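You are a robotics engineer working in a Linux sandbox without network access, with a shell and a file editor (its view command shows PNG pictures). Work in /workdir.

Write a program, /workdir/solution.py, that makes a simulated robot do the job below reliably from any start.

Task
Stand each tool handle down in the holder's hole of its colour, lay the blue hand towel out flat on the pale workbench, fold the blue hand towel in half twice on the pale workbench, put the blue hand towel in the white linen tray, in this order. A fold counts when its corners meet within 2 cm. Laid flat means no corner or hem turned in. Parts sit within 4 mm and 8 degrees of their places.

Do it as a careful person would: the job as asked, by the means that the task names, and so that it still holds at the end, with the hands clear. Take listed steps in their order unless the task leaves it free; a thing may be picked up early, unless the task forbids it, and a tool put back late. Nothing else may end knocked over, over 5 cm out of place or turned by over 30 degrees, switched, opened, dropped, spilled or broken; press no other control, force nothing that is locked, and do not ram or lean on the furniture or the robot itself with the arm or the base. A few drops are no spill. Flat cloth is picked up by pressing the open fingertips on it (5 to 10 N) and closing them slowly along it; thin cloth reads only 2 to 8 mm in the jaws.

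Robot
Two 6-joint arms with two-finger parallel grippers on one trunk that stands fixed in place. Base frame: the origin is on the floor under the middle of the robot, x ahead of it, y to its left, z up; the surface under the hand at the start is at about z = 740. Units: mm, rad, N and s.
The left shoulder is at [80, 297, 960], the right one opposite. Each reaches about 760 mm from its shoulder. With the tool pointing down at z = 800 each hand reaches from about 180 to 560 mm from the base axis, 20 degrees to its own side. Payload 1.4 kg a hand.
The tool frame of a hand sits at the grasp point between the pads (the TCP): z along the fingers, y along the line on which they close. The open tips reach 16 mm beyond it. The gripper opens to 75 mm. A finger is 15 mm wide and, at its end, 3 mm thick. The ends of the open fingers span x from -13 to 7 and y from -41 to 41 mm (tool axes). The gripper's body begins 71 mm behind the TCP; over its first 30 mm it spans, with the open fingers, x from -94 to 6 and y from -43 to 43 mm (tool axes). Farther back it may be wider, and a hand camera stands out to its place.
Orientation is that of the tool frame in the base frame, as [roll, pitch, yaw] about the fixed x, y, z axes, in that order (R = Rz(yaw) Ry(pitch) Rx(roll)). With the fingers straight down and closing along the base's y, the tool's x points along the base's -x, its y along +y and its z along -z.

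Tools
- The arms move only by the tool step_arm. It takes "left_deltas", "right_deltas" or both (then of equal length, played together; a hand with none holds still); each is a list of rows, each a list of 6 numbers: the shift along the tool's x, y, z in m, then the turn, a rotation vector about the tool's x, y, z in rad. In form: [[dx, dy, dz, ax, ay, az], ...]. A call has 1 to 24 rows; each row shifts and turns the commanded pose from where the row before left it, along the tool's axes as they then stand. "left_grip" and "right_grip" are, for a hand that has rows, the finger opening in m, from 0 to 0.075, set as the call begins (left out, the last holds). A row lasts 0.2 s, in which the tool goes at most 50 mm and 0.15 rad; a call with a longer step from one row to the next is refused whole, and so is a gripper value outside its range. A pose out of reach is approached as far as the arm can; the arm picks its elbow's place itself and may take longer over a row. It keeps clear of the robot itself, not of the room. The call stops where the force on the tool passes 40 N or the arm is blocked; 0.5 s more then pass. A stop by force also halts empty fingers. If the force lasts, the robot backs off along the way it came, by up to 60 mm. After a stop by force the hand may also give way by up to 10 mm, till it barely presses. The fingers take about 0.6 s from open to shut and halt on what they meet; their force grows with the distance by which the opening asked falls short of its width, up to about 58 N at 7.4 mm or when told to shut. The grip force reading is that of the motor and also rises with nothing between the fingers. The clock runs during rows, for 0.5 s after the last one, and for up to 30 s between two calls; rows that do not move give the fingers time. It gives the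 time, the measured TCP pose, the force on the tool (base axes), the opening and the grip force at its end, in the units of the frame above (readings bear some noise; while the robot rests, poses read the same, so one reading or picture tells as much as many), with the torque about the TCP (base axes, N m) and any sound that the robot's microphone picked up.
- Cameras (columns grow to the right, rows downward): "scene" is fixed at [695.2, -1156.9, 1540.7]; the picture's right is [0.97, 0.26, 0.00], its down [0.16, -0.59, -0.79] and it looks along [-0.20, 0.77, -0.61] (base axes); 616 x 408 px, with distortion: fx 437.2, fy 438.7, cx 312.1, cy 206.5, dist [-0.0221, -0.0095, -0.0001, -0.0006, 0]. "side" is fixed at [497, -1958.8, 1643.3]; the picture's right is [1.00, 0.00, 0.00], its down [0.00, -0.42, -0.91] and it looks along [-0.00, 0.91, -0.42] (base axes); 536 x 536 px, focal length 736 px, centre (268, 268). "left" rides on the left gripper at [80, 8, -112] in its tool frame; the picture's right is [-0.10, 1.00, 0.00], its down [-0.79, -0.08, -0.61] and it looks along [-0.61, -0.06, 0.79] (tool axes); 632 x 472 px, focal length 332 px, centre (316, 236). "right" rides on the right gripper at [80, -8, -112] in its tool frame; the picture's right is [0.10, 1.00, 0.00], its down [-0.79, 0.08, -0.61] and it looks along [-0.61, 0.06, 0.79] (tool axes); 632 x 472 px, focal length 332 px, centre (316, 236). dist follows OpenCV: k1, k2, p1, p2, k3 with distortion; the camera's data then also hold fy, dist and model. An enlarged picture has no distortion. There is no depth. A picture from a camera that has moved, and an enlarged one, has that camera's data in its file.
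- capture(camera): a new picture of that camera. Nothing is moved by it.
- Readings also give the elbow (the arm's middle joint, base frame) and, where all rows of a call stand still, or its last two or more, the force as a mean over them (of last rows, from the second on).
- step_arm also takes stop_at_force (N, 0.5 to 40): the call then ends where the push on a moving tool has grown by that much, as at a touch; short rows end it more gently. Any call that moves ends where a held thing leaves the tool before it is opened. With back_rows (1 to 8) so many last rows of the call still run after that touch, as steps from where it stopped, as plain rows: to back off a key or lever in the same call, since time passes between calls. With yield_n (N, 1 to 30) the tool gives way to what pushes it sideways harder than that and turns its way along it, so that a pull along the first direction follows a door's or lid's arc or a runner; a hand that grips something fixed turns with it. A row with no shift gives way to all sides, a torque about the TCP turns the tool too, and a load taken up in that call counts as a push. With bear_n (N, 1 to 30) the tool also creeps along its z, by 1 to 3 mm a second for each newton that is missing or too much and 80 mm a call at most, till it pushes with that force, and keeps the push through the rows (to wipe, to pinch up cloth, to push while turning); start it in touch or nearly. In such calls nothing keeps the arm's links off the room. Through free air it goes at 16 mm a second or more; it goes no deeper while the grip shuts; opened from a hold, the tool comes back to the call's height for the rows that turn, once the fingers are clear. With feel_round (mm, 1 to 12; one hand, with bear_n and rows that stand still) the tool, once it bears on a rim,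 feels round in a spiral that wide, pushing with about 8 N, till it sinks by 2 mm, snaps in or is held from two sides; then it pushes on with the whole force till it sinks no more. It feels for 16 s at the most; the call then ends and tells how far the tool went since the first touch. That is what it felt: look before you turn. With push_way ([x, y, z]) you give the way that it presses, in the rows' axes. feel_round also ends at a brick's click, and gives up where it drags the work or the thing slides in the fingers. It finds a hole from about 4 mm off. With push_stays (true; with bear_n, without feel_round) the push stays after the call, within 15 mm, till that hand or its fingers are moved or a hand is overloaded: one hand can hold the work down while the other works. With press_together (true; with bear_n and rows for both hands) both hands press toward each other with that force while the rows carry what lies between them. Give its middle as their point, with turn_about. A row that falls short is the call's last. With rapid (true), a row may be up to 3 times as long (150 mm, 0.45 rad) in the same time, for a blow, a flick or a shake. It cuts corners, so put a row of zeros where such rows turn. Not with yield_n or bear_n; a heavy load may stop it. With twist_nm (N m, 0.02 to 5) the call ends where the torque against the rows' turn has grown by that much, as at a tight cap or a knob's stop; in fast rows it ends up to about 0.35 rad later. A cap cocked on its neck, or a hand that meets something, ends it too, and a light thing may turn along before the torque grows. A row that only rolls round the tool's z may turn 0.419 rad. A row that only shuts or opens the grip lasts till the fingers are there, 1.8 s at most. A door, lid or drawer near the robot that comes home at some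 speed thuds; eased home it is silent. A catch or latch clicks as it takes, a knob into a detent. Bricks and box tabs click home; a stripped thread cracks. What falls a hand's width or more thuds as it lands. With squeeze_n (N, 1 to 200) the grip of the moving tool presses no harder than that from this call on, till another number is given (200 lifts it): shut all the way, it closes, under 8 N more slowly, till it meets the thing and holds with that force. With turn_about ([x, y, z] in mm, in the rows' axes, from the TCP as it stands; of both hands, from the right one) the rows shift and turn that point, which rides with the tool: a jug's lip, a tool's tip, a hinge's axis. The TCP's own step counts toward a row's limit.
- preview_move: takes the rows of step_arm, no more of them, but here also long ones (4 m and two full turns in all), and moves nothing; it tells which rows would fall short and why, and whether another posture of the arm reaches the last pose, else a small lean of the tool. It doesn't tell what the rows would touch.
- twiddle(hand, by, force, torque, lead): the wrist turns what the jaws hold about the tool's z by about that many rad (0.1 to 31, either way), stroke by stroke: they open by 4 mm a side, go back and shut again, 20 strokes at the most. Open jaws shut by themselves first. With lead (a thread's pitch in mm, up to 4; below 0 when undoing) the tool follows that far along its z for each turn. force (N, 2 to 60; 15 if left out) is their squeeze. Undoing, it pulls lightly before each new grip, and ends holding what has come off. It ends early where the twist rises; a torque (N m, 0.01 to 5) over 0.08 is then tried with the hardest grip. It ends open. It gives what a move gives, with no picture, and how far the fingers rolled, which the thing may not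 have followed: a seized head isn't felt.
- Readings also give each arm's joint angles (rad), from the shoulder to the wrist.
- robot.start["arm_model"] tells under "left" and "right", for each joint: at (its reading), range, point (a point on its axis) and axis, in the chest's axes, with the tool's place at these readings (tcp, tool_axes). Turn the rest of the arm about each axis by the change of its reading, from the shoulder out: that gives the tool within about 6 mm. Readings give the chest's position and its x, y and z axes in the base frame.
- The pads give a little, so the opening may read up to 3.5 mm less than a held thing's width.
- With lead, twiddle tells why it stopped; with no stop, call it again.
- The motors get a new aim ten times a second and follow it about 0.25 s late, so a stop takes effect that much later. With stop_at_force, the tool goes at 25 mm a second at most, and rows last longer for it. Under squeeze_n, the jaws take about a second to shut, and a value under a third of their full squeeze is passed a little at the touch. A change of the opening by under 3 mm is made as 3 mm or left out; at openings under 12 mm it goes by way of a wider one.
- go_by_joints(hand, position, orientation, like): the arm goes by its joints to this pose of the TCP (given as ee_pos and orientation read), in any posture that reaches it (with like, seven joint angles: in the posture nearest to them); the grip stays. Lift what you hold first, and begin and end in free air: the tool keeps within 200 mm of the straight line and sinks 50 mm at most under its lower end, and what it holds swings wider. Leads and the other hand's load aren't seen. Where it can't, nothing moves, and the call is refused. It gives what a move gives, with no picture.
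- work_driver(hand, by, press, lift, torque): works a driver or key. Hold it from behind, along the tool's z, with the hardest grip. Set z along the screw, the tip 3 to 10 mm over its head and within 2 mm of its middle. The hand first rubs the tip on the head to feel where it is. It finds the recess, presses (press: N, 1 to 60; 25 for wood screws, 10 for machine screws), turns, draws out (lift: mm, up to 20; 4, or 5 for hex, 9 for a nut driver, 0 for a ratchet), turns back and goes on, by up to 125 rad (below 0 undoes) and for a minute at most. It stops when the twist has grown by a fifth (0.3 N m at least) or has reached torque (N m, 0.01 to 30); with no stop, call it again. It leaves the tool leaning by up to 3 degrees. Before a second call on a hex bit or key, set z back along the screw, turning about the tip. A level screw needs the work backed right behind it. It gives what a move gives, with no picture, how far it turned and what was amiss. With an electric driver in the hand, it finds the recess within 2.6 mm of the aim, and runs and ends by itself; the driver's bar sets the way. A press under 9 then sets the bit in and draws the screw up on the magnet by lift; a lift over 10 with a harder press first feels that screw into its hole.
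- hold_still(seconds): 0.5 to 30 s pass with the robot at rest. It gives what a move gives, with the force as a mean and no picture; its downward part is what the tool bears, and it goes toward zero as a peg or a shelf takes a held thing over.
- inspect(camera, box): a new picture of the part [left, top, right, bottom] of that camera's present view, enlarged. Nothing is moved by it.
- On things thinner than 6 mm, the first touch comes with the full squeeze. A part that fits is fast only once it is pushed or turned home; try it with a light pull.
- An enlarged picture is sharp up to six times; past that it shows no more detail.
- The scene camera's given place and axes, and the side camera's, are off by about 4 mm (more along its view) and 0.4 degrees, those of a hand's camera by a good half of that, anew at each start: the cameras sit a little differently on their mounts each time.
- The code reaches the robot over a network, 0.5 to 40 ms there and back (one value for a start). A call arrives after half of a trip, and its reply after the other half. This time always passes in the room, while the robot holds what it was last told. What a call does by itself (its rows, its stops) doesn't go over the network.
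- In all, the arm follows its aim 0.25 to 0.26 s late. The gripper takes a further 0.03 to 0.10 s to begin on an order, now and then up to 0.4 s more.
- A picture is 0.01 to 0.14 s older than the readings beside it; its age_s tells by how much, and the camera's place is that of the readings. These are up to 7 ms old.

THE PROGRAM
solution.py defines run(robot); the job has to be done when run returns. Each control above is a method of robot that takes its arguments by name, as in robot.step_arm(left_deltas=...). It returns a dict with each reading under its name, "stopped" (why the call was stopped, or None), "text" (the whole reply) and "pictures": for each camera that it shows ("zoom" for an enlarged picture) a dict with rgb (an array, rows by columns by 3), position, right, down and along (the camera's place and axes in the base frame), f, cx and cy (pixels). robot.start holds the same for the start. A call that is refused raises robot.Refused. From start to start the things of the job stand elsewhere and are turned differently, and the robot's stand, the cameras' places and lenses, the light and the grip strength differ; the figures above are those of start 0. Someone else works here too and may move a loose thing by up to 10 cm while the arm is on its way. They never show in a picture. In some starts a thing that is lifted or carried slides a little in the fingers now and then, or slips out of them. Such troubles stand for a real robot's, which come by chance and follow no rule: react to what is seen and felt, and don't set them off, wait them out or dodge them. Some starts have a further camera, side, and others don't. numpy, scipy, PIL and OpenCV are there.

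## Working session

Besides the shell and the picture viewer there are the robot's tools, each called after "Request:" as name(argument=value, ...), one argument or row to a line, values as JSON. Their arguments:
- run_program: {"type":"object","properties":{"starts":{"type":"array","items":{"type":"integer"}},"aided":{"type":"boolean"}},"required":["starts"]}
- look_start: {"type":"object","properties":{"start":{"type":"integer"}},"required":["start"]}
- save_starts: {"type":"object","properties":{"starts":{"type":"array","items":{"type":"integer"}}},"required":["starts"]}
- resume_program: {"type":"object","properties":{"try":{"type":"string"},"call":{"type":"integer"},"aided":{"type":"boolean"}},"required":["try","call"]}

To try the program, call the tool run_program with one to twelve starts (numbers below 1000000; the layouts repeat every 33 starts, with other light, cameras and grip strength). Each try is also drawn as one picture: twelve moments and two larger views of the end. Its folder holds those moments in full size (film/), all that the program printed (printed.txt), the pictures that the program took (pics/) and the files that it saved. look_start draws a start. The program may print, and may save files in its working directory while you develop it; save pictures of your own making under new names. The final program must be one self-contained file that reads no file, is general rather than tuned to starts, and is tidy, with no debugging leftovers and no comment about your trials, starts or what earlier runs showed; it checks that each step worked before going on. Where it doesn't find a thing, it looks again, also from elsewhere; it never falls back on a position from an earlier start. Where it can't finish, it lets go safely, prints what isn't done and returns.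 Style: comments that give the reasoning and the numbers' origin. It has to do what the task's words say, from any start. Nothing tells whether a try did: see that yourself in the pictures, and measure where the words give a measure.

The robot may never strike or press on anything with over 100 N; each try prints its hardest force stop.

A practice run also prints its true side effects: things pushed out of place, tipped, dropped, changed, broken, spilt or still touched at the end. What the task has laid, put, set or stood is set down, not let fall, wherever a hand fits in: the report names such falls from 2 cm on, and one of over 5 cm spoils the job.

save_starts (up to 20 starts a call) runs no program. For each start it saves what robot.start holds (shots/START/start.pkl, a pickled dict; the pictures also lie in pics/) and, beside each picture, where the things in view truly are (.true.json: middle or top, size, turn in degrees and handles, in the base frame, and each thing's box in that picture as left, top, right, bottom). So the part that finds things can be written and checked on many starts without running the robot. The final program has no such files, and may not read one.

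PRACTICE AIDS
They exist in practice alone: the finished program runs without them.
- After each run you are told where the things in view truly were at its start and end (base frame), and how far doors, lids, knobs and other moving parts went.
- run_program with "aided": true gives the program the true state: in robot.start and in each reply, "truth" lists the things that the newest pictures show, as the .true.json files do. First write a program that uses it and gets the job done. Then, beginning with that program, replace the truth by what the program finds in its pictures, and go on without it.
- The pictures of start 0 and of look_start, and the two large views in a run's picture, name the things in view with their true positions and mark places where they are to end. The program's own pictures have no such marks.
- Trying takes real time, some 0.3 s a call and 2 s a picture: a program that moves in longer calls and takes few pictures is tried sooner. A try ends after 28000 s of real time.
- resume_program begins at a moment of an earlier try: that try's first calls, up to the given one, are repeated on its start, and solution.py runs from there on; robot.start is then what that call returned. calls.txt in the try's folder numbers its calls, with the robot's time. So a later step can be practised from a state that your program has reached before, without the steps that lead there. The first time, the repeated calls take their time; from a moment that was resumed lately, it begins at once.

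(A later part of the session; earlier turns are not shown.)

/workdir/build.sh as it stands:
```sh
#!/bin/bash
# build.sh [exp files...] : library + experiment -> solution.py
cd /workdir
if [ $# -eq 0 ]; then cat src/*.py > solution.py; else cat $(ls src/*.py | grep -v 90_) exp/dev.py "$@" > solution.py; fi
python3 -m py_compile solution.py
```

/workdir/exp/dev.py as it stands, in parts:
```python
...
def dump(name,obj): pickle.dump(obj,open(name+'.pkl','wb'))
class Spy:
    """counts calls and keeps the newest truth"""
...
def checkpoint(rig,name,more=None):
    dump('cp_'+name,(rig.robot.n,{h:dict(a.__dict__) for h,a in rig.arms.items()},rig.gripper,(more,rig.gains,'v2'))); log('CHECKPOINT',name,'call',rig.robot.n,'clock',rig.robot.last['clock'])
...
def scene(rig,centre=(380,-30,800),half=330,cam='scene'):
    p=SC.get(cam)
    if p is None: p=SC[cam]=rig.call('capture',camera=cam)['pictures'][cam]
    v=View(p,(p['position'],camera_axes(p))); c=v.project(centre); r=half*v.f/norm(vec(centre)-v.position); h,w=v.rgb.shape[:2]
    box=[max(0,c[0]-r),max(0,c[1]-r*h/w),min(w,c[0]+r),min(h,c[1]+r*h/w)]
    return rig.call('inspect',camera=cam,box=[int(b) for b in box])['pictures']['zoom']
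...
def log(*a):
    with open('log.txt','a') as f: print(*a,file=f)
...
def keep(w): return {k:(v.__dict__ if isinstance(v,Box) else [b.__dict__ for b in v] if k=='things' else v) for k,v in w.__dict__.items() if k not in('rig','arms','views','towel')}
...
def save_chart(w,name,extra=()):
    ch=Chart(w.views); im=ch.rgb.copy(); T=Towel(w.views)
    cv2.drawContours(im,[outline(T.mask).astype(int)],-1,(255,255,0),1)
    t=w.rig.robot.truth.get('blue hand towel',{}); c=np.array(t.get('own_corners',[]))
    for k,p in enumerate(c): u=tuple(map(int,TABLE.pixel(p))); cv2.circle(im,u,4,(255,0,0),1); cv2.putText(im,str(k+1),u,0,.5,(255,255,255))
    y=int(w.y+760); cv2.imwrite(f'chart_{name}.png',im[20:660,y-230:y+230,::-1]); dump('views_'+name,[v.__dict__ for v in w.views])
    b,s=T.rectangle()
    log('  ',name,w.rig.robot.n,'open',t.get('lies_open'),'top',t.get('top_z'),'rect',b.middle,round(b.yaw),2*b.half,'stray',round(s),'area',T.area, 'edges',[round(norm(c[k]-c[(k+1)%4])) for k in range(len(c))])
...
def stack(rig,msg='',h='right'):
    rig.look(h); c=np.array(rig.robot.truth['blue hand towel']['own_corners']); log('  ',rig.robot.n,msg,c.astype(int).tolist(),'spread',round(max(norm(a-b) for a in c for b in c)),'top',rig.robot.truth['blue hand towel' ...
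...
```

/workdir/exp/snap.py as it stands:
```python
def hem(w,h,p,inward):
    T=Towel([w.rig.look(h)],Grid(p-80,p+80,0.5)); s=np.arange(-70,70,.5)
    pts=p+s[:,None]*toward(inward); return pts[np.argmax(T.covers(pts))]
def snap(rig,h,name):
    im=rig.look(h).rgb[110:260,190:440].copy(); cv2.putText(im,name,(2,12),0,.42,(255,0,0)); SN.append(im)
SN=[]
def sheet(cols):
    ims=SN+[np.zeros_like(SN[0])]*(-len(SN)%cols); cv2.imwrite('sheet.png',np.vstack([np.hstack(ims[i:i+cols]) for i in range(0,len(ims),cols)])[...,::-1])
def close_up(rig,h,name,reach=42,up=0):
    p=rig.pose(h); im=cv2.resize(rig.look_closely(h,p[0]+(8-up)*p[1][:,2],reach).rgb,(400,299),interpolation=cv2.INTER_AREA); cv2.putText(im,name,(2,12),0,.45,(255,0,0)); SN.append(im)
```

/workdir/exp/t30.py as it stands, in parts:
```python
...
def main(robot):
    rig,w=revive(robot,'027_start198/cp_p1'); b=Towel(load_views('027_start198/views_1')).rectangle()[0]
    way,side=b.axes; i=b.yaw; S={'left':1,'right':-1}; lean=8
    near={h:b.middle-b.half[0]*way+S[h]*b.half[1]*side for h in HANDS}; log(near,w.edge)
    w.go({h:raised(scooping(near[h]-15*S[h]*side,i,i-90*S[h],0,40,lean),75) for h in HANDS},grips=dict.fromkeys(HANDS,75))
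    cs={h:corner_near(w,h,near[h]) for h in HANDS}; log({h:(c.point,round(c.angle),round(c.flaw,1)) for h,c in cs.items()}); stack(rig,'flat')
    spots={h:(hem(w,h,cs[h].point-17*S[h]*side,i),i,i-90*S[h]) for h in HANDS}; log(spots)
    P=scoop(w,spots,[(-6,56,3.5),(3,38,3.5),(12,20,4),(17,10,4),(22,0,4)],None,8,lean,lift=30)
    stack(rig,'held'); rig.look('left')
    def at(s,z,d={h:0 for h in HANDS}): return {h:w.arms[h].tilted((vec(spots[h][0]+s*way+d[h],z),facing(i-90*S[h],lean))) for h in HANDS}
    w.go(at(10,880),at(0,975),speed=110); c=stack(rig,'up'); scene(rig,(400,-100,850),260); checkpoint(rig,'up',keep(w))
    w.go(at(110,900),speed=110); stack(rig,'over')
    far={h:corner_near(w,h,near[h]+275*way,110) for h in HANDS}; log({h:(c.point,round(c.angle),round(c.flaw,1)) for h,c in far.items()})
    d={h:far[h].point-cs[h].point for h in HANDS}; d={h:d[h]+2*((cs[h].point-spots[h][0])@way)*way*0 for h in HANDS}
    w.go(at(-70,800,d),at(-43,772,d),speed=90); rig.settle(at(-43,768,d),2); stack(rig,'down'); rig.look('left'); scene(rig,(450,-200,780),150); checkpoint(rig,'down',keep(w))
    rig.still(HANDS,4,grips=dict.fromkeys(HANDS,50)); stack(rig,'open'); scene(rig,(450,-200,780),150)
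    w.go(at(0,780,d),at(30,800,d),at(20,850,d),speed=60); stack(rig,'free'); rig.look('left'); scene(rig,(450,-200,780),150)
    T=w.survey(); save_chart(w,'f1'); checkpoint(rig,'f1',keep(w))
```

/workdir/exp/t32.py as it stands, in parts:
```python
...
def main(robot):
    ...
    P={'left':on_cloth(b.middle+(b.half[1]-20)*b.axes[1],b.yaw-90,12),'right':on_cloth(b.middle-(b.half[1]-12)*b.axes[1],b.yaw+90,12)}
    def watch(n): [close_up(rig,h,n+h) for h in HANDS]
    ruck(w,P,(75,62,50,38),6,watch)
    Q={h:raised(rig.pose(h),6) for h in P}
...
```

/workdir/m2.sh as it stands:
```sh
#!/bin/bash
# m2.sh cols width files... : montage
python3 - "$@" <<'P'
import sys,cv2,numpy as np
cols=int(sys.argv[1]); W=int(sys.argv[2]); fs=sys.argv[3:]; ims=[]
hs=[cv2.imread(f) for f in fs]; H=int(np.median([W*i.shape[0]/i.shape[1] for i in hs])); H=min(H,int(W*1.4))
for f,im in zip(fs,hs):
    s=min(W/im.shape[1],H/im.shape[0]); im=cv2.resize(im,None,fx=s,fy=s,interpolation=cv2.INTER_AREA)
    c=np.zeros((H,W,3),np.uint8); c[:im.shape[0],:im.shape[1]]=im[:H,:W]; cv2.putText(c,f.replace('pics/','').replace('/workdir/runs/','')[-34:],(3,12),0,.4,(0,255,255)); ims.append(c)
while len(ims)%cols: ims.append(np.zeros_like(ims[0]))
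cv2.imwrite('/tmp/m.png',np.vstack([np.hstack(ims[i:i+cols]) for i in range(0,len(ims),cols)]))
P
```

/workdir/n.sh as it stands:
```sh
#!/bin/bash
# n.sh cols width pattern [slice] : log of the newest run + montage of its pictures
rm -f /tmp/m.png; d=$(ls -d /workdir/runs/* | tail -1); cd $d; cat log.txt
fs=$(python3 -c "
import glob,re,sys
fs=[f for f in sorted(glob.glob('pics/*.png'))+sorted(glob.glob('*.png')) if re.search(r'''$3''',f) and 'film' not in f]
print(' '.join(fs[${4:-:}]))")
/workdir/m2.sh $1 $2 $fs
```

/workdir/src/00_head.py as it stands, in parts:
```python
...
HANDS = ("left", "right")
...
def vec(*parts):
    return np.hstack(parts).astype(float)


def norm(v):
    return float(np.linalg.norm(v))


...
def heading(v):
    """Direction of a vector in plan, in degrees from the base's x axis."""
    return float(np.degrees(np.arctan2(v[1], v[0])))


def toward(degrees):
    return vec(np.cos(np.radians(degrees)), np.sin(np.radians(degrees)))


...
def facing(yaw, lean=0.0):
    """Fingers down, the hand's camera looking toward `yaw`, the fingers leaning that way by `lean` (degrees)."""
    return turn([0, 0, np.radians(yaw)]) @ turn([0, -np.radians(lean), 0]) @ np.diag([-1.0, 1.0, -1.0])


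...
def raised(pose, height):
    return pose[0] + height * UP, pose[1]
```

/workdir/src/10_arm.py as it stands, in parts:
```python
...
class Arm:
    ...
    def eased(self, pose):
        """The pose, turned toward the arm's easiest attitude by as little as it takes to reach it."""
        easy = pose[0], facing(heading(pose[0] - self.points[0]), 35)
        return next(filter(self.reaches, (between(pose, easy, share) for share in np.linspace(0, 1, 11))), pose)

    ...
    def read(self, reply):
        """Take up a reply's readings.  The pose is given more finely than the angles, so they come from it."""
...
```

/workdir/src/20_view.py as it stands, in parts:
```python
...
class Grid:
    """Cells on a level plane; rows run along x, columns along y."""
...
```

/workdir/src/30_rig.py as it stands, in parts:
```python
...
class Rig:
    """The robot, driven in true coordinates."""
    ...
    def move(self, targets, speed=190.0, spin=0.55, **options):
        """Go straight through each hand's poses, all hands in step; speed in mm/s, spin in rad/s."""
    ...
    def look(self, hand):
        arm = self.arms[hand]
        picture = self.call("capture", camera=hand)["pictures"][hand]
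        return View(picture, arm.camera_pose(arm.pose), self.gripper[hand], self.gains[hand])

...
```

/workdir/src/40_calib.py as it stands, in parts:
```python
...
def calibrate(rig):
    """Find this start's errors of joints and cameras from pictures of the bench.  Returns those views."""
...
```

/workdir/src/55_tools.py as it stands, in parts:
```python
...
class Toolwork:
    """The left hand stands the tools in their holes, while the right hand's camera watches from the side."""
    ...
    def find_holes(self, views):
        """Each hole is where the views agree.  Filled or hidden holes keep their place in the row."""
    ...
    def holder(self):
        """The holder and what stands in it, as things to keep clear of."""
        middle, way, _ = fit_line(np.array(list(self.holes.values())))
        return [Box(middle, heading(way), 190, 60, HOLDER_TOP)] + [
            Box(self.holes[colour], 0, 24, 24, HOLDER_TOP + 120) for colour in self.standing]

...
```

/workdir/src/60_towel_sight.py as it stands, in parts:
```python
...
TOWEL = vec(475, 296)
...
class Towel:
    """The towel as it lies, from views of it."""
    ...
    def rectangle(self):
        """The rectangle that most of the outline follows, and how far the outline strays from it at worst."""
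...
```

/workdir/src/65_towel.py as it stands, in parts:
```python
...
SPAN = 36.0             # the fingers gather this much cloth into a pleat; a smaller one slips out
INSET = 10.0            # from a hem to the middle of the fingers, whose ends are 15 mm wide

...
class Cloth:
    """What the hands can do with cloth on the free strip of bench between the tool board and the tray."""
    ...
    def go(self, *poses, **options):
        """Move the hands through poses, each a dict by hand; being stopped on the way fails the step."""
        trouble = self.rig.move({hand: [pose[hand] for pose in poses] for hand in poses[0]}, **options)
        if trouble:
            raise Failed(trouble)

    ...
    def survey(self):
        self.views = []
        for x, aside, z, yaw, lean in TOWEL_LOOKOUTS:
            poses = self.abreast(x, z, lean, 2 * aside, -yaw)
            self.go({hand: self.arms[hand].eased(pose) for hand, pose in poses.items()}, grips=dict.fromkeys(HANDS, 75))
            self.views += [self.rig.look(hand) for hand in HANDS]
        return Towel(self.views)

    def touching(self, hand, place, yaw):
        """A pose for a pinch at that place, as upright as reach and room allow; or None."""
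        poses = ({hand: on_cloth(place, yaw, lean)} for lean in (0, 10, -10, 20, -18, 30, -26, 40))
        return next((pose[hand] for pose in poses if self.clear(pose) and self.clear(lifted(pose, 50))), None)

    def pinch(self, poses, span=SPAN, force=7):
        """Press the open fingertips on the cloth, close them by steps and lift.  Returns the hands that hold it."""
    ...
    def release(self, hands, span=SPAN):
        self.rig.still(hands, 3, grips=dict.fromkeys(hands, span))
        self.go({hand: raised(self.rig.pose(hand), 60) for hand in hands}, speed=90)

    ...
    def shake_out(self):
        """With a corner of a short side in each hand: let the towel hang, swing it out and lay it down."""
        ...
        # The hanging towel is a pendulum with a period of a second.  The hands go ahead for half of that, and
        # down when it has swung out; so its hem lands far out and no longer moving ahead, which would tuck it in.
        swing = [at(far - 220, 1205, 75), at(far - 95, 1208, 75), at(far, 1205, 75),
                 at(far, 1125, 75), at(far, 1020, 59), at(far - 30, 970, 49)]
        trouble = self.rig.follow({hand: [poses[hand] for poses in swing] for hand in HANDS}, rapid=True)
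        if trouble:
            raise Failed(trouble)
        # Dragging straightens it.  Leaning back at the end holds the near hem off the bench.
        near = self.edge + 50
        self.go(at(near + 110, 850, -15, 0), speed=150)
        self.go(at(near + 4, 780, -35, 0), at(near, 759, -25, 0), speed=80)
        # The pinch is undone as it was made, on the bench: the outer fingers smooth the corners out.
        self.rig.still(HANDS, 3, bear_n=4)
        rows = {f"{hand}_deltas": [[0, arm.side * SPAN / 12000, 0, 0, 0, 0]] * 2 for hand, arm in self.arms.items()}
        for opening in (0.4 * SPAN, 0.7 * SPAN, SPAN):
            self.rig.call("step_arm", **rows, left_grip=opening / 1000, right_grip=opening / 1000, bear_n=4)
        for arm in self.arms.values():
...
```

Request:
resume_program(
  try="034_start198",
  call=108,
  aided=true,
)

```text
start 198: the program ran to its end; ended at 165 s after 31 calls; force stops 0; side effects: kit towel is still touched; picture: runs/055_start198/film.png
truly, at the start (base frame, mm): clay tool holder middle [562.0, 240.0, 771.0], turned -90.0 degrees; red round brush middle [302.0, 245.0, 767.0], turned 135.0 degrees; blue flat brush middle [347.0, 246.0, 767.0], turned 135.0 degrees; green loop tool middle [392.0, 243.0, 767.0], turned 134.0 degrees; yellow ball tool middle [437.0, 245.0, 767.0], turned 139.0 degrees; black paddle tool middle [482.0, 244.0, 767.0], turned 137.0 degrees; blue hand towel middle [421.0, -159.0, 757.0], its own corners [[488.0, -135.0, 741.0], [516.0, -221.0, 789.0], [389.0, -273.0, 741.0], [226.0, -81.0, 734.0]], 35% lying open; pale workbench top [582.0, -150.0, 740.0], turned -90.0 degrees; kit tray top [469.0, -439.0, 744.0], turned -109.0 degrees; tool rest middle [392.0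, 274.0, 757.0], turned -90.0 degrees; tool board middle [437.0, 240.0, 744.0], turned -90.0 degrees
truly, at the end (base frame, mm): clay tool holder middle [562.0, 240.0, 771.0], turned -90.0 degrees; red round brush middle [302.0, 245.0, 767.0], turned 135.0 degrees; blue flat brush middle [347.0, 246.0, 767.0], turned 135.0 degrees; green loop tool middle [392.0, 243.0, 767.0], turned 134.0 degrees; yellow ball tool middle [437.0, 245.0, 767.0], turned 139.0 degrees; black paddle tool middle [482.0, 244.0, 767.0], turned 137.0 degrees; blue hand towel middle [439.0, -66.0, 744.0], its own corners [[604.0, -47.0, 742.0], [450.0, -219.0, 751.0], [442.0, -229.0, 751.0], [608.0, -35.0, 741.0]], 42% lying open; pale workbench top [582.0, -150.0, 740.0], turned -90.0 degrees; kit tray top [469.0, -439.0, 744.0], turned -109.0 degrees; tool board middle [437.0, 240.0, 744.0], turned -90.0 degrees; tool rest middle [392.0, 274.0, 757.0], turned -90.0 degrees; white linen tray middle [469.0, -439.0, 755.0], turned -109.0 degrees
EXC OutOfReach("the right hand can't reach [ 493. -152.  929.]") [('main', 1546), ('go', 1206), ('move', 407), ('follow', 364), ('commands', 225), ('solve', 185)]
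```

```bash
cd /workdir; ./n.sh 1 1600 sheet
```

```text
  at [array([-0.9, -1.5,  0.2]), array([0.4, 1.6, 1.5])]
  rucked [array([ 3. , -3.8, -0.6]), array([4.4, 3.4, 0.9])]
   up [(array([ 6.3, -4.9, -4.8]), np.float64(2.0)), (array([-0.1, -0.1, -5.4]), np.float64(5.3))]
   up [(array([ 5. , -6. , -4.5]), np.float64(-0.1)), (array([ 0.1, -1.1, -4.9]), np.float64(2.2))]
   up [(array([-2.9, -0.3, -4. ]), np.float64(0.1)), (array([-0.5,  0.1, -4.8]), np.float64(1.6))]
   up [(array([-4.3,  4.1, -2.8]), np.float64(-0.8)), (array([-0.3, -0.6, -4.3]), np.float64(1.5))]
   up [(array([ 0.2, -0.4,  0.4]), np.float64(-1.7)), (array([-1.3, -1. , -4.9]), np.float64(0.2))]
   up [(array([ 0.3, -0.8,  0.4]), np.float64(-0.8)), (array([-1.9,  0.4, -3.9]), np.float64(-0.4))]
   up [(array([ 0.3, -0.8,  0.4]), np.float64(-0.4)), (array([-2.5,  1. , -4. ]), np.float64(-0.9))]
   up [(array([ 0.4, -0.8,  0.5]), np.float64(-1.0)), (array([-3.1,  0.3, -0.6]), np.float64(-0.2))]
[3.4, 3.8]
```

View /tmp/m.png

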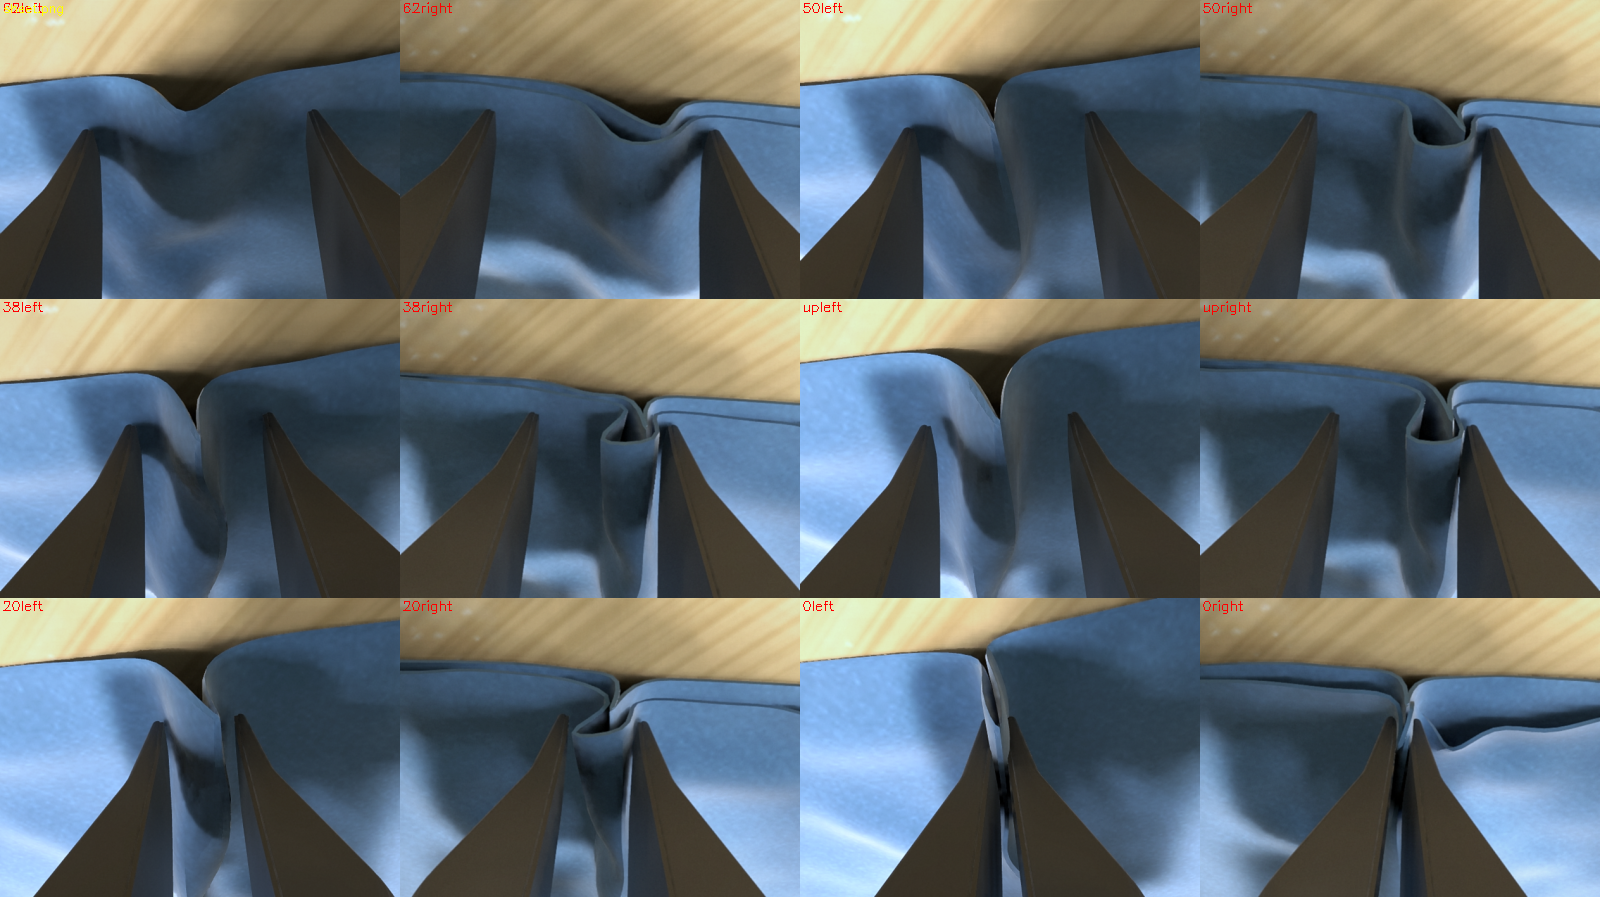

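```bash
cd /workdir; python3 - <<'E'
s=open('exp/t30.py').read()
s=s.replace("[(-6,56,3.5),(3,38,3.5),(12,20,4),(17,10,4),(22,0,4)],None,8,lean,lift=30)","[(-4,37,3.5),(2,25,3.5),(7.5,14,4),(14.5,0,4)],lambda:watch('s'),8,lean,looks=(1,2),lift=30)")
s=s.replace("    way,side=b.axes;","    def watch(n): [close_up(rig,h,n+h) for h in HANDS]\n    way,side=b.axes;")
s=s.replace("; scene(rig,(400,-100,850),260)","").replace("at(-43,772,d)","at(-32,772,d)").replace("at(-43,768,d)","at(-32,768,d)")
s=s.replace("stack(rig,'down'); rig.look('left'); scene(rig,(450,-200,780),150)","stack(rig,'down'); watch('down')")
s=s.replace("dict.fromkeys(HANDS,50)); stack(rig,'open'); scene(rig,(450,-200,780),150)","dict.fromkeys(HANDS,40)); stack(rig,'open'); watch('open')")
s=s.replace("stack(rig,'free'); rig.look('left'); scene(rig,(450,-200,780),150)","stack(rig,'free'); [close_up(rig,h,h,60,-80) for h in HANDS]; sheet(4)")
open('exp/t33.py','w').write(s)
E
./build.sh exp/snap.py exp/scoop.py exp/t33.py
```

```text
(no output)
```

Request:
resume_program(
  try="027_start198",
  call=70,
  aided=true,
)

```text
start 198: the program ran to its end; ended at 98 s after 7 calls; force stops 0; side effects: none; picture: runs/056_start198/film.png
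truly, at the start (base frame, mm): clay tool holder middle [562.0, 240.0, 771.0], turned -90.0 degrees; red round brush middle [302.0, 245.0, 767.0], turned 135.0 degrees; blue flat brush middle [347.0, 246.0, 767.0], turned 135.0 degrees; green loop tool middle [392.0, 243.0, 767.0], turned 134.0 degrees; yellow ball tool middle [437.0, 245.0, 767.0], turned 139.0 degrees; black paddle tool middle [482.0, 244.0, 767.0], turned 137.0 degrees; blue hand towel middle [421.0, -159.0, 757.0], its own corners [[488.0, -135.0, 741.0], [516.0, -221.0, 789.0], [389.0, -273.0, 741.0], [226.0, -81.0, 734.0]], 35% lying open; pale workbench top [582.0, -150.0, 740.0], turned -90.0 degrees; kit tray top [469.0, -439.0, 744.0], turned -109.0 degrees; tool rest middle [392.0, 274.0, 757.0], turned -90.0 degrees; tool board middle [437.0, 240.0, 744.0], turned -90.0 degrees
truly, at the end (base frame, mm): clay tool holder middle [562.0, 240.0, 771.0], turned -90.0 degrees; red round brush middle [302.0, 245.0, 767.0], turned 135.0 degrees; blue flat brush middle [347.0, 246.0, 767.0], turned 135.0 degrees; green loop tool middle [392.0, 243.0, 767.0], turned 134.0 degrees; yellow ball tool middle [437.0, 245.0, 767.0], turned 139.0 degrees; black paddle tool middle [482.0, 244.0, 767.0], turned 137.0 degrees; blue hand towel middle [460.0, -44.0, 742.0], its own corners [[686.0, 117.0, 741.0], [701.0, -174.0, 741.0], [252.0, -195.0, 741.0], [223.0, 91.0, 740.0]], 97% lying open; pale workbench top [582.0, -150.0, 740.0], turned -90.0 degrees; kit tray top [469.0, -439.0, 744.0], turned -109.0 degrees; tool rest middle [392.0, 274.0, 757.0], turned -90.0 degrees; tool board middle [437.0, 240.0, 744.0], turned -90.0 degrees; white linen tray middle [469.0, -439.0, 755.0], turned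 -109.0 degrees
EXC Failed('out of reach') [('main', 1538), ('scoop', 1512), ('go', 1208)]
```

```bash
cd /workdir; ./n.sh 1 1400 sheet | grep -v "^   (\|^{"
```

```text
   74 flat [[686, 117, 741], [701, -174, 741], [252, -195, 741], [223, 91, 740]] spread 547 top 752.0
   ! 77 ["left hand out of reach, approached as far as the arm can: row 1 (row 1: the arm would meet the robot's body; short by 6.0 mm and 0.017 rad)"]
numpy/_core/fromnumeric.py:3860: RuntimeWarning: Mean of empty slice.
  return _methods._mean(a, axis=axis, dtype=dtype,
numpy/_core/_methods.py:144: RuntimeWarning: invalid value encountered in scalar divide
  ret = ret.dtype.type(ret / rcount)
Traceback (most recent call last):
  File "<stdin>", line 3, in <module>
ValueError: cannot convert float NaN to integer
```

View /tmp/m.png

```text
The path /tmp/m.png does not exist. Please provide a valid path.
```

```bash
cd /workdir; python3 - <<'E'
s=open('src/65_towel.py').read()
s=s.replace("near = self.edge + 50","near = NEAR")
s=s.replace("INSET = 10.0 ","NEAR = 295.0            # the towel's near hem is let go here, where the hands clear the robot's body whichever way they face\nINSET = 10.0 ")
open('src/65_towel.py','w').write(s)
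E
cat > exp/flat.py <<'E'
def closer(w,h,c,yaw):
    pose=w.arms[h].eased((vec(c.point+35*toward(yaw),860),facing(yaw,-15))); w.go({h:pose},grips={h:75})
    T=Towel([w.rig.look(h)],Grid(c.point-110,c.point+110,0.5))
    return min(T.corners,key=lambda k:norm(k.point-c.point))
def near_pair(T):
    cs=T.corners; n=len(T.rim)
    pairs=[(a.flaw+b.flaw+abs((b.index-a.index)%n-290)/30+(a.point[0]+b.point[0])/400,a,b) for a in cs for b in cs if a is not b]
    return min(pairs,key=lambda p:p[0])[1:]
def begin(robot):
    rig=Rig(Spy(robot)); views=calibrate(rig); checkpoint(rig,'cal'); dump('views_cal',[w.__dict__ for w in views])
    tw=Toolwork(rig,views); tw.find_holes(views); return rig,Cloth(rig,views,tw.holder())
def flatten(w,passes=3):
    rig=w.rig
    for k in range(passes+1):
        T=w.survey(); save_chart(w,str(k)); checkpoint(rig,f'p{k}',keep(w)); b,stray=T.rectangle()
        if stray<12 and np.all(np.abs(2*b.half-TOWEL)<16): return T
        if k==passes: break
        a,b=near_pair(T); poses={}
        for h,c,s in (('left',a,1),('right',b,-1)):
            c=closer(w,h,c,heading(c.inward)+45*s); yaw=heading(c.inward)+45*s
            p=c.point+9*toward(yaw)+(SPAN/2+3)*toward(yaw-90*s)
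            while p[0]<w.edge+16: p+=toward(yaw)
            poses[h]=w.touching(h,p,yaw)
        held=w.pinch(poses); log('   held',held,[w.arms[h].opening for h in HANDS])
        if len(held)<2:
            rig.move({h:raised(poses[h],8) for h in HANDS}); w.release(HANDS); continue
        w.shake_out()
E
cat > exp/t34.py <<'E'
def main(robot):
    rig,w=begin(robot); flatten(w); log(rig.robot.truth['blue hand towel']['own_corners'],w.edge,w.limit)
E
./build.sh exp/flat.py exp/t34.py
```

```text
(no output)
```

Request:
run_program(
  starts=[198,199,200,201,202,203],
  aided=true,
)

```text
start 198: the program ran to its end; ended at 243 s after 162 calls; force stops 0; side effects: none; picture: runs/057_start198/film.png
truly, at the start (base frame, mm): clay tool holder middle [562.0, 240.0, 771.0], turned -90.0 degrees; red round brush middle [302.0, 245.0, 767.0], turned 135.0 degrees; blue flat brush middle [347.0, 246.0, 767.0], turned 135.0 degrees; green loop tool middle [392.0, 243.0, 767.0], turned 134.0 degrees; yellow ball tool middle [437.0, 245.0, 767.0], turned 139.0 degrees; black paddle tool middle [482.0, 244.0, 767.0], turned 137.0 degrees; blue hand towel middle [421.0, -159.0, 757.0], its own corners [[488.0, -135.0, 741.0], [516.0, -221.0, 789.0], [389.0, -273.0, 741.0], [226.0, -81.0, 734.0]], 35% lying open; pale workbench top [582.0, -150.0, 740.0], turned -90.0 degrees; kit tray top [469.0, -439.0, 744.0], turned -109.0 degrees; tool rest middle [392.0, 274.0, 757.0], turned -90.0 degrees; tool board middle [437.0, 240.0, 744.0], turned -90.0 degrees
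truly, at the end (base frame, mm): clay tool holder middle [562.0, 240.0, 771.0], turned -90.0 degrees; red round brush middle [302.0, 245.0, 767.0], turned 135.0 degrees; blue flat brush middle [347.0, 246.0, 767.0], turned 135.0 degrees; green loop tool middle [392.0, 243.0, 767.0], turned 134.0 degrees; yellow ball tool middle [437.0, 245.0, 767.0], turned 139.0 degrees; black paddle tool middle [482.0, 244.0, 767.0], turned 137.0 degrees; blue hand towel middle [505.0, -46.0, 742.0], its own corners [[699.0, 122.0, 741.0], [709.0, -168.0, 742.0], [283.0, -216.0, 743.0], [272.0, 68.0, 741.0]], 94% lying open; pale workbench top [582.0, -150.0, 740.0], turned -90.0 degrees; kit tray top [469.0, -439.0, 744.0], turned -109.0 degrees; tool board middle [437.0, 240.0, 744.0], turned -90.0 degrees; tool rest middle [392.0, 274.0, 757.0], turned -90.0 degrees; white linen tray middle [469.0, -439.0, 755.0], turned -109.0 degrees
calibrated: pictures agree within 0.77 mm

start 199: the program ran to its end; ended at 185 s after 127 calls; force stops 0; side effects: none; picture: runs/057_start199/film.png
truly, at the start (base frame, mm): clay tool holder middle [512.0, 290.0, 771.0], turned -90.0 degrees; red round brush middle [252.0, 295.0, 767.0], turned 135.0 degrees; blue flat brush middle [297.0, 296.0, 767.0], turned 135.0 degrees; green loop tool middle [342.0, 293.0, 767.0], turned 134.0 degrees; yellow ball tool middle [387.0, 295.0, 767.0], turned 139.0 degrees; black paddle tool middle [432.0, 294.0, 767.0], turned 137.0 degrees; blue hand towel middle [371.0, -108.0, 757.0], its own corners [[438.0, -85.0, 741.0], [466.0, -171.0, 789.0], [339.0, -223.0, 741.0], [176.0, -31.0, 734.0]], 35% lying open; pale workbench top [532.0, -100.0, 740.0], turned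 -90.0 degrees; kit tray top [396.0, -505.0, 744.0], turned -87.0 degrees; tool rest middle [342.0, 324.0, 757.0], turned -90.0 degrees; tool board middle [387.0, 290.0, 744.0], turned -90.0 degrees
truly, at the end (base frame, mm): clay tool holder middle [512.0, 290.0, 771.0], turned -90.0 degrees; red round brush middle [252.0, 295.0, 767.0], turned 135.0 degrees; blue flat brush middle [297.0, 296.0, 767.0], turned 135.0 degrees; green loop tool middle [342.0, 293.0, 767.0], turned 134.0 degrees; yellow ball tool middle [387.0, 295.0, 767.0], turned 139.0 degrees; black paddle tool middle [432.0, 294.0, 767.0], turned 137.0 degrees; blue hand towel middle [474.0, -8.0, 743.0], its own corners [[675.0, 150.0, 741.0], [713.0, -134.0, 741.0], [270.0, -152.0, 741.0], [255.0, 107.0, 741.0]], 93% lying open; pale workbench top [532.0, -100.0, 740.0], turned -90.0 degrees; kit tray top [396.0, -505.0, 744.0], turned -87.0 degrees; tool board middle [387.0, 290.0, 744.0], turned -90.0 degrees; tool rest middle [342.0, 324.0, 757.0], turned -90.0 degrees; white linen tray middle [396.0, -505.0, 755.0], turned -87.0 degrees
calibrated: pictures agree within 0.96 mm

start 200: the program ran to its end; ended at 61 s after 38 calls; force stops 0; side effects: none; picture: runs/057_start200/film.png
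truly, at the start (base frame, mm): clay tool holder middle [512.0, 240.0, 771.0], turned -90.0 degrees; red round brush middle [252.0, 245.0, 767.0], turned 135.0 degrees; blue flat brush middle [297.0, 246.0, 767.0], turned 135.0 degrees; green loop tool middle [342.0, 243.0, 767.0], turned 134.0 degrees; yellow ball tool middle [387.0, 245.0, 767.0], turned 139.0 degrees; black paddle tool middle [432.0, 244.0, 767.0], turned 137.0 degrees; blue hand towel middle [371.0, -159.0, 757.0], its own corners [[438.0, -135.0, 741.0], [466.0, -221.0, 789.0], [339.0, -273.0, 741.0], [176.0, -81.0, 734.0]], 35% lying open; pale workbench top [532.0, -150.0, 740.0], turned -90.0 degrees; kit tray top [424.0, -437.0, 744.0], turned -96.0 degrees; tool rest middle [342.0, 274.0, 757.0], turned -90.0 degrees; tool board middle [387.0, 240.0, 744.0], turned -90.0 degrees
truly, at the end (base frame, mm): clay tool holder middle [512.0, 240.0, 771.0], turned -90.0 degrees; red round brush middle [252.0, 245.0, 767.0], turned 135.0 degrees; blue flat brush middle [297.0, 246.0, 767.0], turned 135.0 degrees; green loop tool middle [342.0, 243.0, 767.0], turned 134.0 degrees; yellow ball tool middle [387.0, 245.0, 767.0], turned 139.0 degrees; black paddle tool middle [432.0, 244.0, 767.0], turned 137.0 degrees; blue hand towel middle [371.0, -159.0, 757.0], its own corners [[438.0, -135.0, 741.0], [466.0, -221.0, 789.0], [339.0, -273.0, 741.0], [176.0, -81.0, 734.0]], 35% lying open; pale workbench top [532.0, -150.0, 740.0], turned -90.0 degrees; kit tray top [424.0, -437.0, 744.0], turned -96.0 degrees; white linen tray middle [424.0, -437.0, 755.0], turned -96.0 degrees; tool board middle [387.0, 240.0, 744.0], turned -90.0 degrees; tool rest middle [342.0, 274.0, 757.0], turned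 -90.0 degrees
calibrated: pictures agree within 0.93 mm
EXC Failed('out of reach') [('main', 1521), ('flatten', 1512), ('closer', 1494), ('go', 1209)]

start 201: the program ran to its end; ended at 82 s after 54 calls; force stops 0; side effects: kit towel is still touched; picture: runs/057_start201/film.png
truly, at the start (base frame, mm): clay tool holder middle [512.0, 290.0, 771.0], turned -90.0 degrees; red round brush middle [252.0, 295.0, 767.0], turned 135.0 degrees; blue flat brush middle [297.0, 296.0, 767.0], turned 135.0 degrees; green loop tool middle [342.0, 293.0, 767.0], turned 134.0 degrees; yellow ball tool middle [387.0, 295.0, 767.0], turned 139.0 degrees; black paddle tool middle [432.0, 294.0, 767.0], turned 137.0 degrees; blue hand towel middle [371.0, -109.0, 757.0], its own corners [[438.0, -85.0, 741.0], [466.0, -171.0, 789.0], [339.0, -223.0, 741.0], [176.0, -31.0, 734.0]], 35% lying open; pale workbench top [532.0, -100.0, 740.0], turned -90.0 degrees; kit tray top [418.0, -390.0, 744.0], turned -84.0 degrees; tool rest middle [342.0, 324.0, 757.0], turned -90.0 degrees; tool board middle [387.0, 290.0, 744.0], turned -90.0 degrees; white linen tray middle [418.0, -390.0, 755.0], turned -84.0 degrees
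truly, at the end (base frame, mm): clay tool holder middle [512.0, 290.0, 771.0], turned -90.0 degrees; red round brush middle [252.0, 295.0, 767.0], turned 135.0 degrees; blue flat brush middle [297.0, 296.0, 767.0], turned 135.0 degrees; green loop tool middle [342.0, 293.0, 767.0], turned 134.0 degrees; yellow ball tool middle [387.0, 295.0, 767.0], turned 139.0 degrees; black paddle tool middle [432.0, 294.0, 767.0], turned 137.0 degrees; blue hand towel middle [628.0, -26.0, 814.0], its own corners [[604.0, 82.0, 741.0], [733.0, -94.0, 741.0], [590.0, -119.0, 947.0], [567.0, 102.0, 934.0]], 31% lying open; pale workbench top [532.0, -100.0, 740.0], turned -90.0 degrees; kit tray top [418.0, -390.0, 744.0], turned -84.0 degrees; tool board middle [387.0, 290.0, 744.0], turned -90.0 degrees; white linen tray middle [418.0, -390.0, 755.0], turned -84.0 degrees; tool rest middle [342.0, 324.0, 757.0], turned -90.0 degrees
calibrated: pictures agree within 0.90 mm
EXC OutOfReach("the left hand can't reach [405.  92. 850.]") [('main', 1521), ('flatten', 1519), ('shake_out', 1286), ('go', 1207), ('move', 407), ('follow', 364), ('commands', 225), ('solve', 185)]

start 202: the program ran to its end; ended at 55 s after 36 calls; force stops 0; side effects: none; picture: runs/057_start202/film.png
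truly, at the start (base frame, mm): clay tool holder middle [512.0, 290.0, 771.0], turned -90.0 degrees; red round brush middle [252.0, 295.0, 767.0], turned 135.0 degrees; blue flat brush middle [297.0, 296.0, 767.0], turned 135.0 degrees; green loop tool middle [342.0, 293.0, 767.0], turned 134.0 degrees; yellow ball tool middle [387.0, 295.0, 767.0], turned 139.0 degrees; black paddle tool middle [432.0, 294.0, 767.0], turned 137.0 degrees; blue hand towel middle [371.0, -108.0, 757.0], its own corners [[438.0, -85.0, 741.0], [466.0, -171.0, 789.0], [339.0, -223.0, 741.0], [176.0, -31.0, 734.0]], 35% lying open; pale workbench top [532.0, -100.0, 740.0], turned -90.0 degrees; kit tray top [397.0, -487.0, 744.0], turned -81.0 degrees; tool rest middle [342.0, 324.0, 757.0], turned -90.0 degrees; tool board middle [387.0, 290.0, 744.0], turned -90.0 degrees
truly, at the end (base frame, mm): clay tool holder middle [512.0, 290.0, 771.0], turned -90.0 degrees; red round brush middle [252.0, 295.0, 767.0], turned 135.0 degrees; blue flat brush middle [297.0, 296.0, 767.0], turned 135.0 degrees; green loop tool middle [342.0, 293.0, 767.0], turned 134.0 degrees; yellow ball tool middle [387.0, 295.0, 767.0], turned 139.0 degrees; black paddle tool middle [432.0, 294.0, 767.0], turned 137.0 degrees; blue hand towel middle [371.0, -108.0, 757.0], its own corners [[438.0, -85.0, 741.0], [466.0, -171.0, 789.0], [339.0, -223.0, 741.0], [176.0, -31.0, 734.0]], 35% lying open; pale workbench top [532.0, -100.0, 740.0], turned -90.0 degrees; kit tray top [397.0, -487.0, 744.0], turned -81.0 degrees; white linen tray middle [397.0, -487.0, 755.0], turned -81.0 degrees; tool board middle [387.0, 290.0, 744.0], turned -90.0 degrees; tool rest middle [342.0, 324.0, 757.0], turned -90.0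 degrees
calibrated: pictures agree within 0.94 mm
EXC Failed('out of reach') [('main', 1521), ('flatten', 1512), ('closer', 1494), ('go', 1209)]

start 203: the program ran to its end; ended at 110 s after 71 calls; force stops 0; side effects: none; picture: runs/057_start203/film.png
truly, at the start (base frame, mm): clay tool holder middle [512.0, 290.0, 771.0], turned -90.0 degrees; red round brush middle [252.0, 295.0, 767.0], turned 135.0 degrees; blue flat brush middle [297.0, 296.0, 767.0], turned 135.0 degrees; green loop tool middle [342.0, 293.0, 767.0], turned 134.0 degrees; yellow ball tool middle [387.0, 295.0, 767.0], turned 139.0 degrees; black paddle tool middle [432.0, 294.0, 767.0], turned 137.0 degrees; blue hand towel middle [371.0, -108.0, 757.0], its own corners [[438.0, -85.0, 741.0], [466.0, -171.0, 789.0], [339.0, -223.0, 741.0], [176.0, -31.0, 734.0]], 35% lying open; pale workbench top [532.0, -100.0, 740.0], turned -90.0 degrees; kit tray top [422.0, -388.0, 744.0], turned -82.0 degrees; tool rest middle [342.0, 324.0, 757.0], turned -90.0 degrees; tool board middle [387.0, 290.0, 744.0], turned -90.0 degrees
truly, at the end (base frame, mm): clay tool holder middle [512.0, 290.0, 771.0], turned -90.0 degrees; red round brush middle [252.0, 295.0, 767.0], turned 135.0 degrees; blue flat brush middle [297.0, 296.0, 767.0], turned 135.0 degrees; green loop tool middle [342.0, 293.0, 767.0], turned 134.0 degrees; yellow ball tool middle [387.0, 295.0, 767.0], turned 139.0 degrees; black paddle tool middle [432.0, 294.0, 767.0], turned 137.0 degrees; blue hand towel middle [484.0, -9.0, 742.0], its own corners [[688.0, 115.0, 741.0], [705.0, -130.0, 741.0], [260.0, -161.0, 741.0], [260.0, 124.0, 763.0]], 96% lying open; pale workbench top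 [532.0, -100.0, 740.0], turned -90.0 degrees; kit tray top [422.0, -388.0, 744.0], turned -82.0 degrees; tool board middle [387.0, 290.0, 744.0], turned -90.0 degrees; tool rest middle [342.0, 324.0, 757.0], turned -90.0 degrees; white linen tray middle [422.0, -388.0, 755.0], turned -82.0 degrees
calibrated: pictures agree within 0.92 mm
```

```bash
cd /workdir; for d in runs/057*; do echo $d; grep -v "CHECKPOINT c" $d/log.txt | cut -c1-220; done; ./m2.sh 6 260 $(ls runs/057*/chart_[1-3].png)
```

```text
runs/057_start198
   0 33 open 0.35 top 802.0 rect [ 374.8 -162.7] 5 [294.3 188.3] stray 61 area 48442.0 edges [102, 145, 252, 268]
CHECKPOINT p0 call 33 clock 46.8
   held ['left', 'right'] [2.4, 2.9]
   1 76 open 0.95 top 756.0 rect [479.2 -63.8] 5 [462.2 288.3] stray 22 area 132692.0 edges [258, 423, 282, 466]
CHECKPOINT p1 call 76 clock 112.8
   held ['left', 'right'] [1.8, 2.9]
   2 120 open 0.91 top 762.0 rect [485.5 -61.1] 3 [450.5 286.8] stray 24 area 127945.0 edges [272, 466, 272, 382]
CHECKPOINT p2 call 120 clock 179.2
   held ['left', 'right'] [2.1, 2.7]
   3 162 open 0.94 top 755.0 rect [486.9 -54.4] 5 [453.3 291.7] stray 17 area 132169.0 edges [290, 429, 284, 430]
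CHECKPOINT p3 call 162 clock 243.3
[[699.0, 122.0, 741.0], [709.0, -168.0, 742.0], [283.0, -216.0, 743.0], [272.0, 68.0, 741.0]] 217.5 129.36047880922416
runs/057_start199
   0 33 open 0.35 top 802.0 rect [ 336.8 -101.7] -11 [309.  149.6] stray 55 area 47903.0 edges [102, 145, 252, 268]
CHECKPOINT p0 call 33 clock 48.1
   held ['left', 'right'] [2.1, 3.3]
   1 75 open 0.93 top 772.0 rect [476.4  -0.9] 0 [451.1 284.9] stray 22 area 127746.0 edges [282, 449, 279, 389]
CHECKPOINT p1 call 75 clock 116.2
   held ['right'] [0.0, 2.4]
   2 102 open 0.92 top 767.0 rect [472.4  -4.2] 3 [451.6 284.7] stray 21 area 126837.0 edges [285, 443, 259, 409]
CHECKPOINT p2 call 102 clock 151.6
   held ['right'] [0.0, 3.0]
   3 127 open 0.93 top 762.0 rect [469.6  -5.6] 3 [455.7 284.4] stray 18 area 127977.0 edges [287, 443, 259, 422]
CHECKPOINT p3 call 127 clock 184.5
[[675.0, 150.0, 741.0], [713.0, -134.0, 741.0], [270.0, -152.0, 741.0], [255.0, 107.0, 741.0]] 180.0 187.33583391861242
runs/057_start200
   0 34 open 0.35 top 802.0 rect [ 328.8 -154.7] -11 [306.5 151.4] stray 55 area 47368.0 edges [102, 145, 252, 268]
CHECKPOINT p0 call 34 clock 50.7
   ! 38 ['right hand out of reach, approached as far as the arm can: row 9 (row 9: the arm would meet the other arm; short by 13.0 mm and 0.052 rad)']
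runs/057_start201
   0 33 open 0.35 top 802.0 rect [ 336.8 -108.7] -12 [305.7 149.9] stray 55 area 47349.0 edges [102, 145, 252, 268]
CHECKPOINT p0 call 33 clock 46.9
   held ['left', 'right'] [2.5, 3.0]
runs/057_start202
   0 33 open 0.35 top 802.0 rect [ 329.6 -103.3] -11 [309.9 150.3] stray 56 area 47723.0 edges [102, 145, 252, 268]
CHECKPOINT p0 call 33 clock 47.5
   ! 36 ['right hand out of reach, approached as far as the arm can: row 11 (row 11: the arm would meet the other arm; short by 16.0 mm and 0.07 rad)']
runs/057_start203
   0 33 open 0.35 top 802.0 rect [ 340.5 -109.7] 5 [294.  187.1] stray 59 area 48038.0 edges [102, 145, 252, 268]
CHECKPOINT p0 call 33 clock 47.4
   held ['left', 'right'] [2.3, 2.3]
   1 71 open 0.96 top 763.0 rect [489.  -12.6] 2 [462.5 289.3] stray 12 area 133771.0 edges [246, 446, 286, 429]
CHECKPOINT p1 call 71 clock 109.6
[[688.0, 115.0, 741.0], [705.0, -130.0, 741.0], [260.0, -161.0, 741.0], [260.0, 124.0, 763.0]] 186.0 182.342942925413
```

View /tmp/m.png

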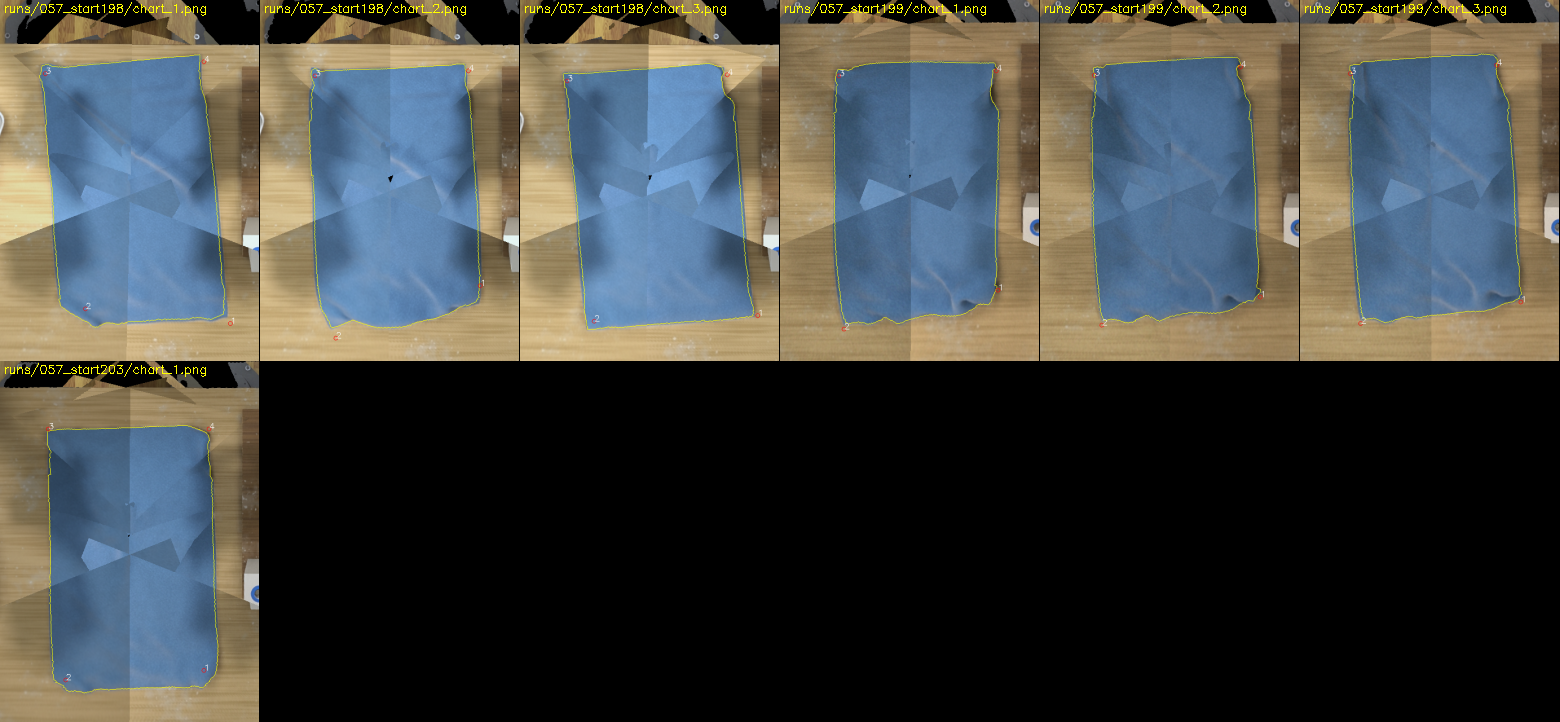

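```bash
cd /workdir; sed -i "s#027_start198/cp_p1#057_start198/cp_p3#; s#027_start198/views_1#057_start198/views_3#" exp/t33.py; ./build.sh exp/snap.py exp/scoop.py exp/t33.py
```

```text
(no output)
```

Request:
resume_program(
  try="057_start198",
  call=162,
  aided=true,
)

```text
start 198: the program ran to its end; ended at 296 s after 58 calls; force stops 0; side effects: none; picture: runs/058_start198/film.png
truly, at the start (base frame, mm): clay tool holder middle [562.0, 240.0, 771.0], turned -90.0 degrees; red round brush middle [302.0, 245.0, 767.0], turned 135.0 degrees; blue flat brush middle [347.0, 246.0, 767.0], turned 135.0 degrees; green loop tool middle [392.0, 243.0, 767.0], turned 134.0 degrees; yellow ball tool middle [437.0, 245.0, 767.0], turned 139.0 degrees; black paddle tool middle [482.0, 244.0, 767.0], turned 137.0 degrees; blue hand towel middle [421.0, -159.0, 757.0], its own corners [[488.0, -135.0, 741.0], [516.0, -221.0, 789.0], [389.0, -273.0, 741.0], [226.0, -81.0, 734.0]], 35% lying open; pale workbench top [582.0, -150.0, 740.0], turned -90.0 degrees; kit tray top [469.0, -439.0, 744.0], turned -109.0 degrees; tool rest middle [392.0, 274.0, 757.0], turned -90.0 degrees; tool board middle [437.0, 240.0, 744.0], turned -90.0 degrees
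truly, at the end (base frame, mm): clay tool holder middle [562.0, 240.0, 771.0], turned -90.0 degrees; red round brush middle [302.0, 245.0, 767.0], turned 135.0 degrees; blue flat brush middle [347.0, 246.0, 767.0], turned 135.0 degrees; green loop tool middle [392.0, 243.0, 767.0], turned 134.0 degrees; yellow ball tool middle [437.0, 245.0, 767.0], turned 139.0 degrees; black paddle tool middle [482.0, 244.0, 767.0], turned 137.0 degrees; blue hand towel middle [486.0, -49.0, 743.0], its own corners [[566.0, 104.0, 741.0], [590.0, -188.0, 741.0], [582.0, -182.0, 759.0], [566.0, 95.0, 760.0]], 47% lying open; pale workbench top [582.0, -150.0, 740.0], turned -90.0 degrees; kit tray top [469.0, -439.0, 744.0], turned -109.0 degrees; tool board middle [437.0, 240.0, 744.0], turned -90.0 degrees; tool rest middle [392.0, 274.0, 757.0], turned -90.0 degrees; white linen tray middle [469.0, -439.0, 755.0], turned -109.0 degrees
```

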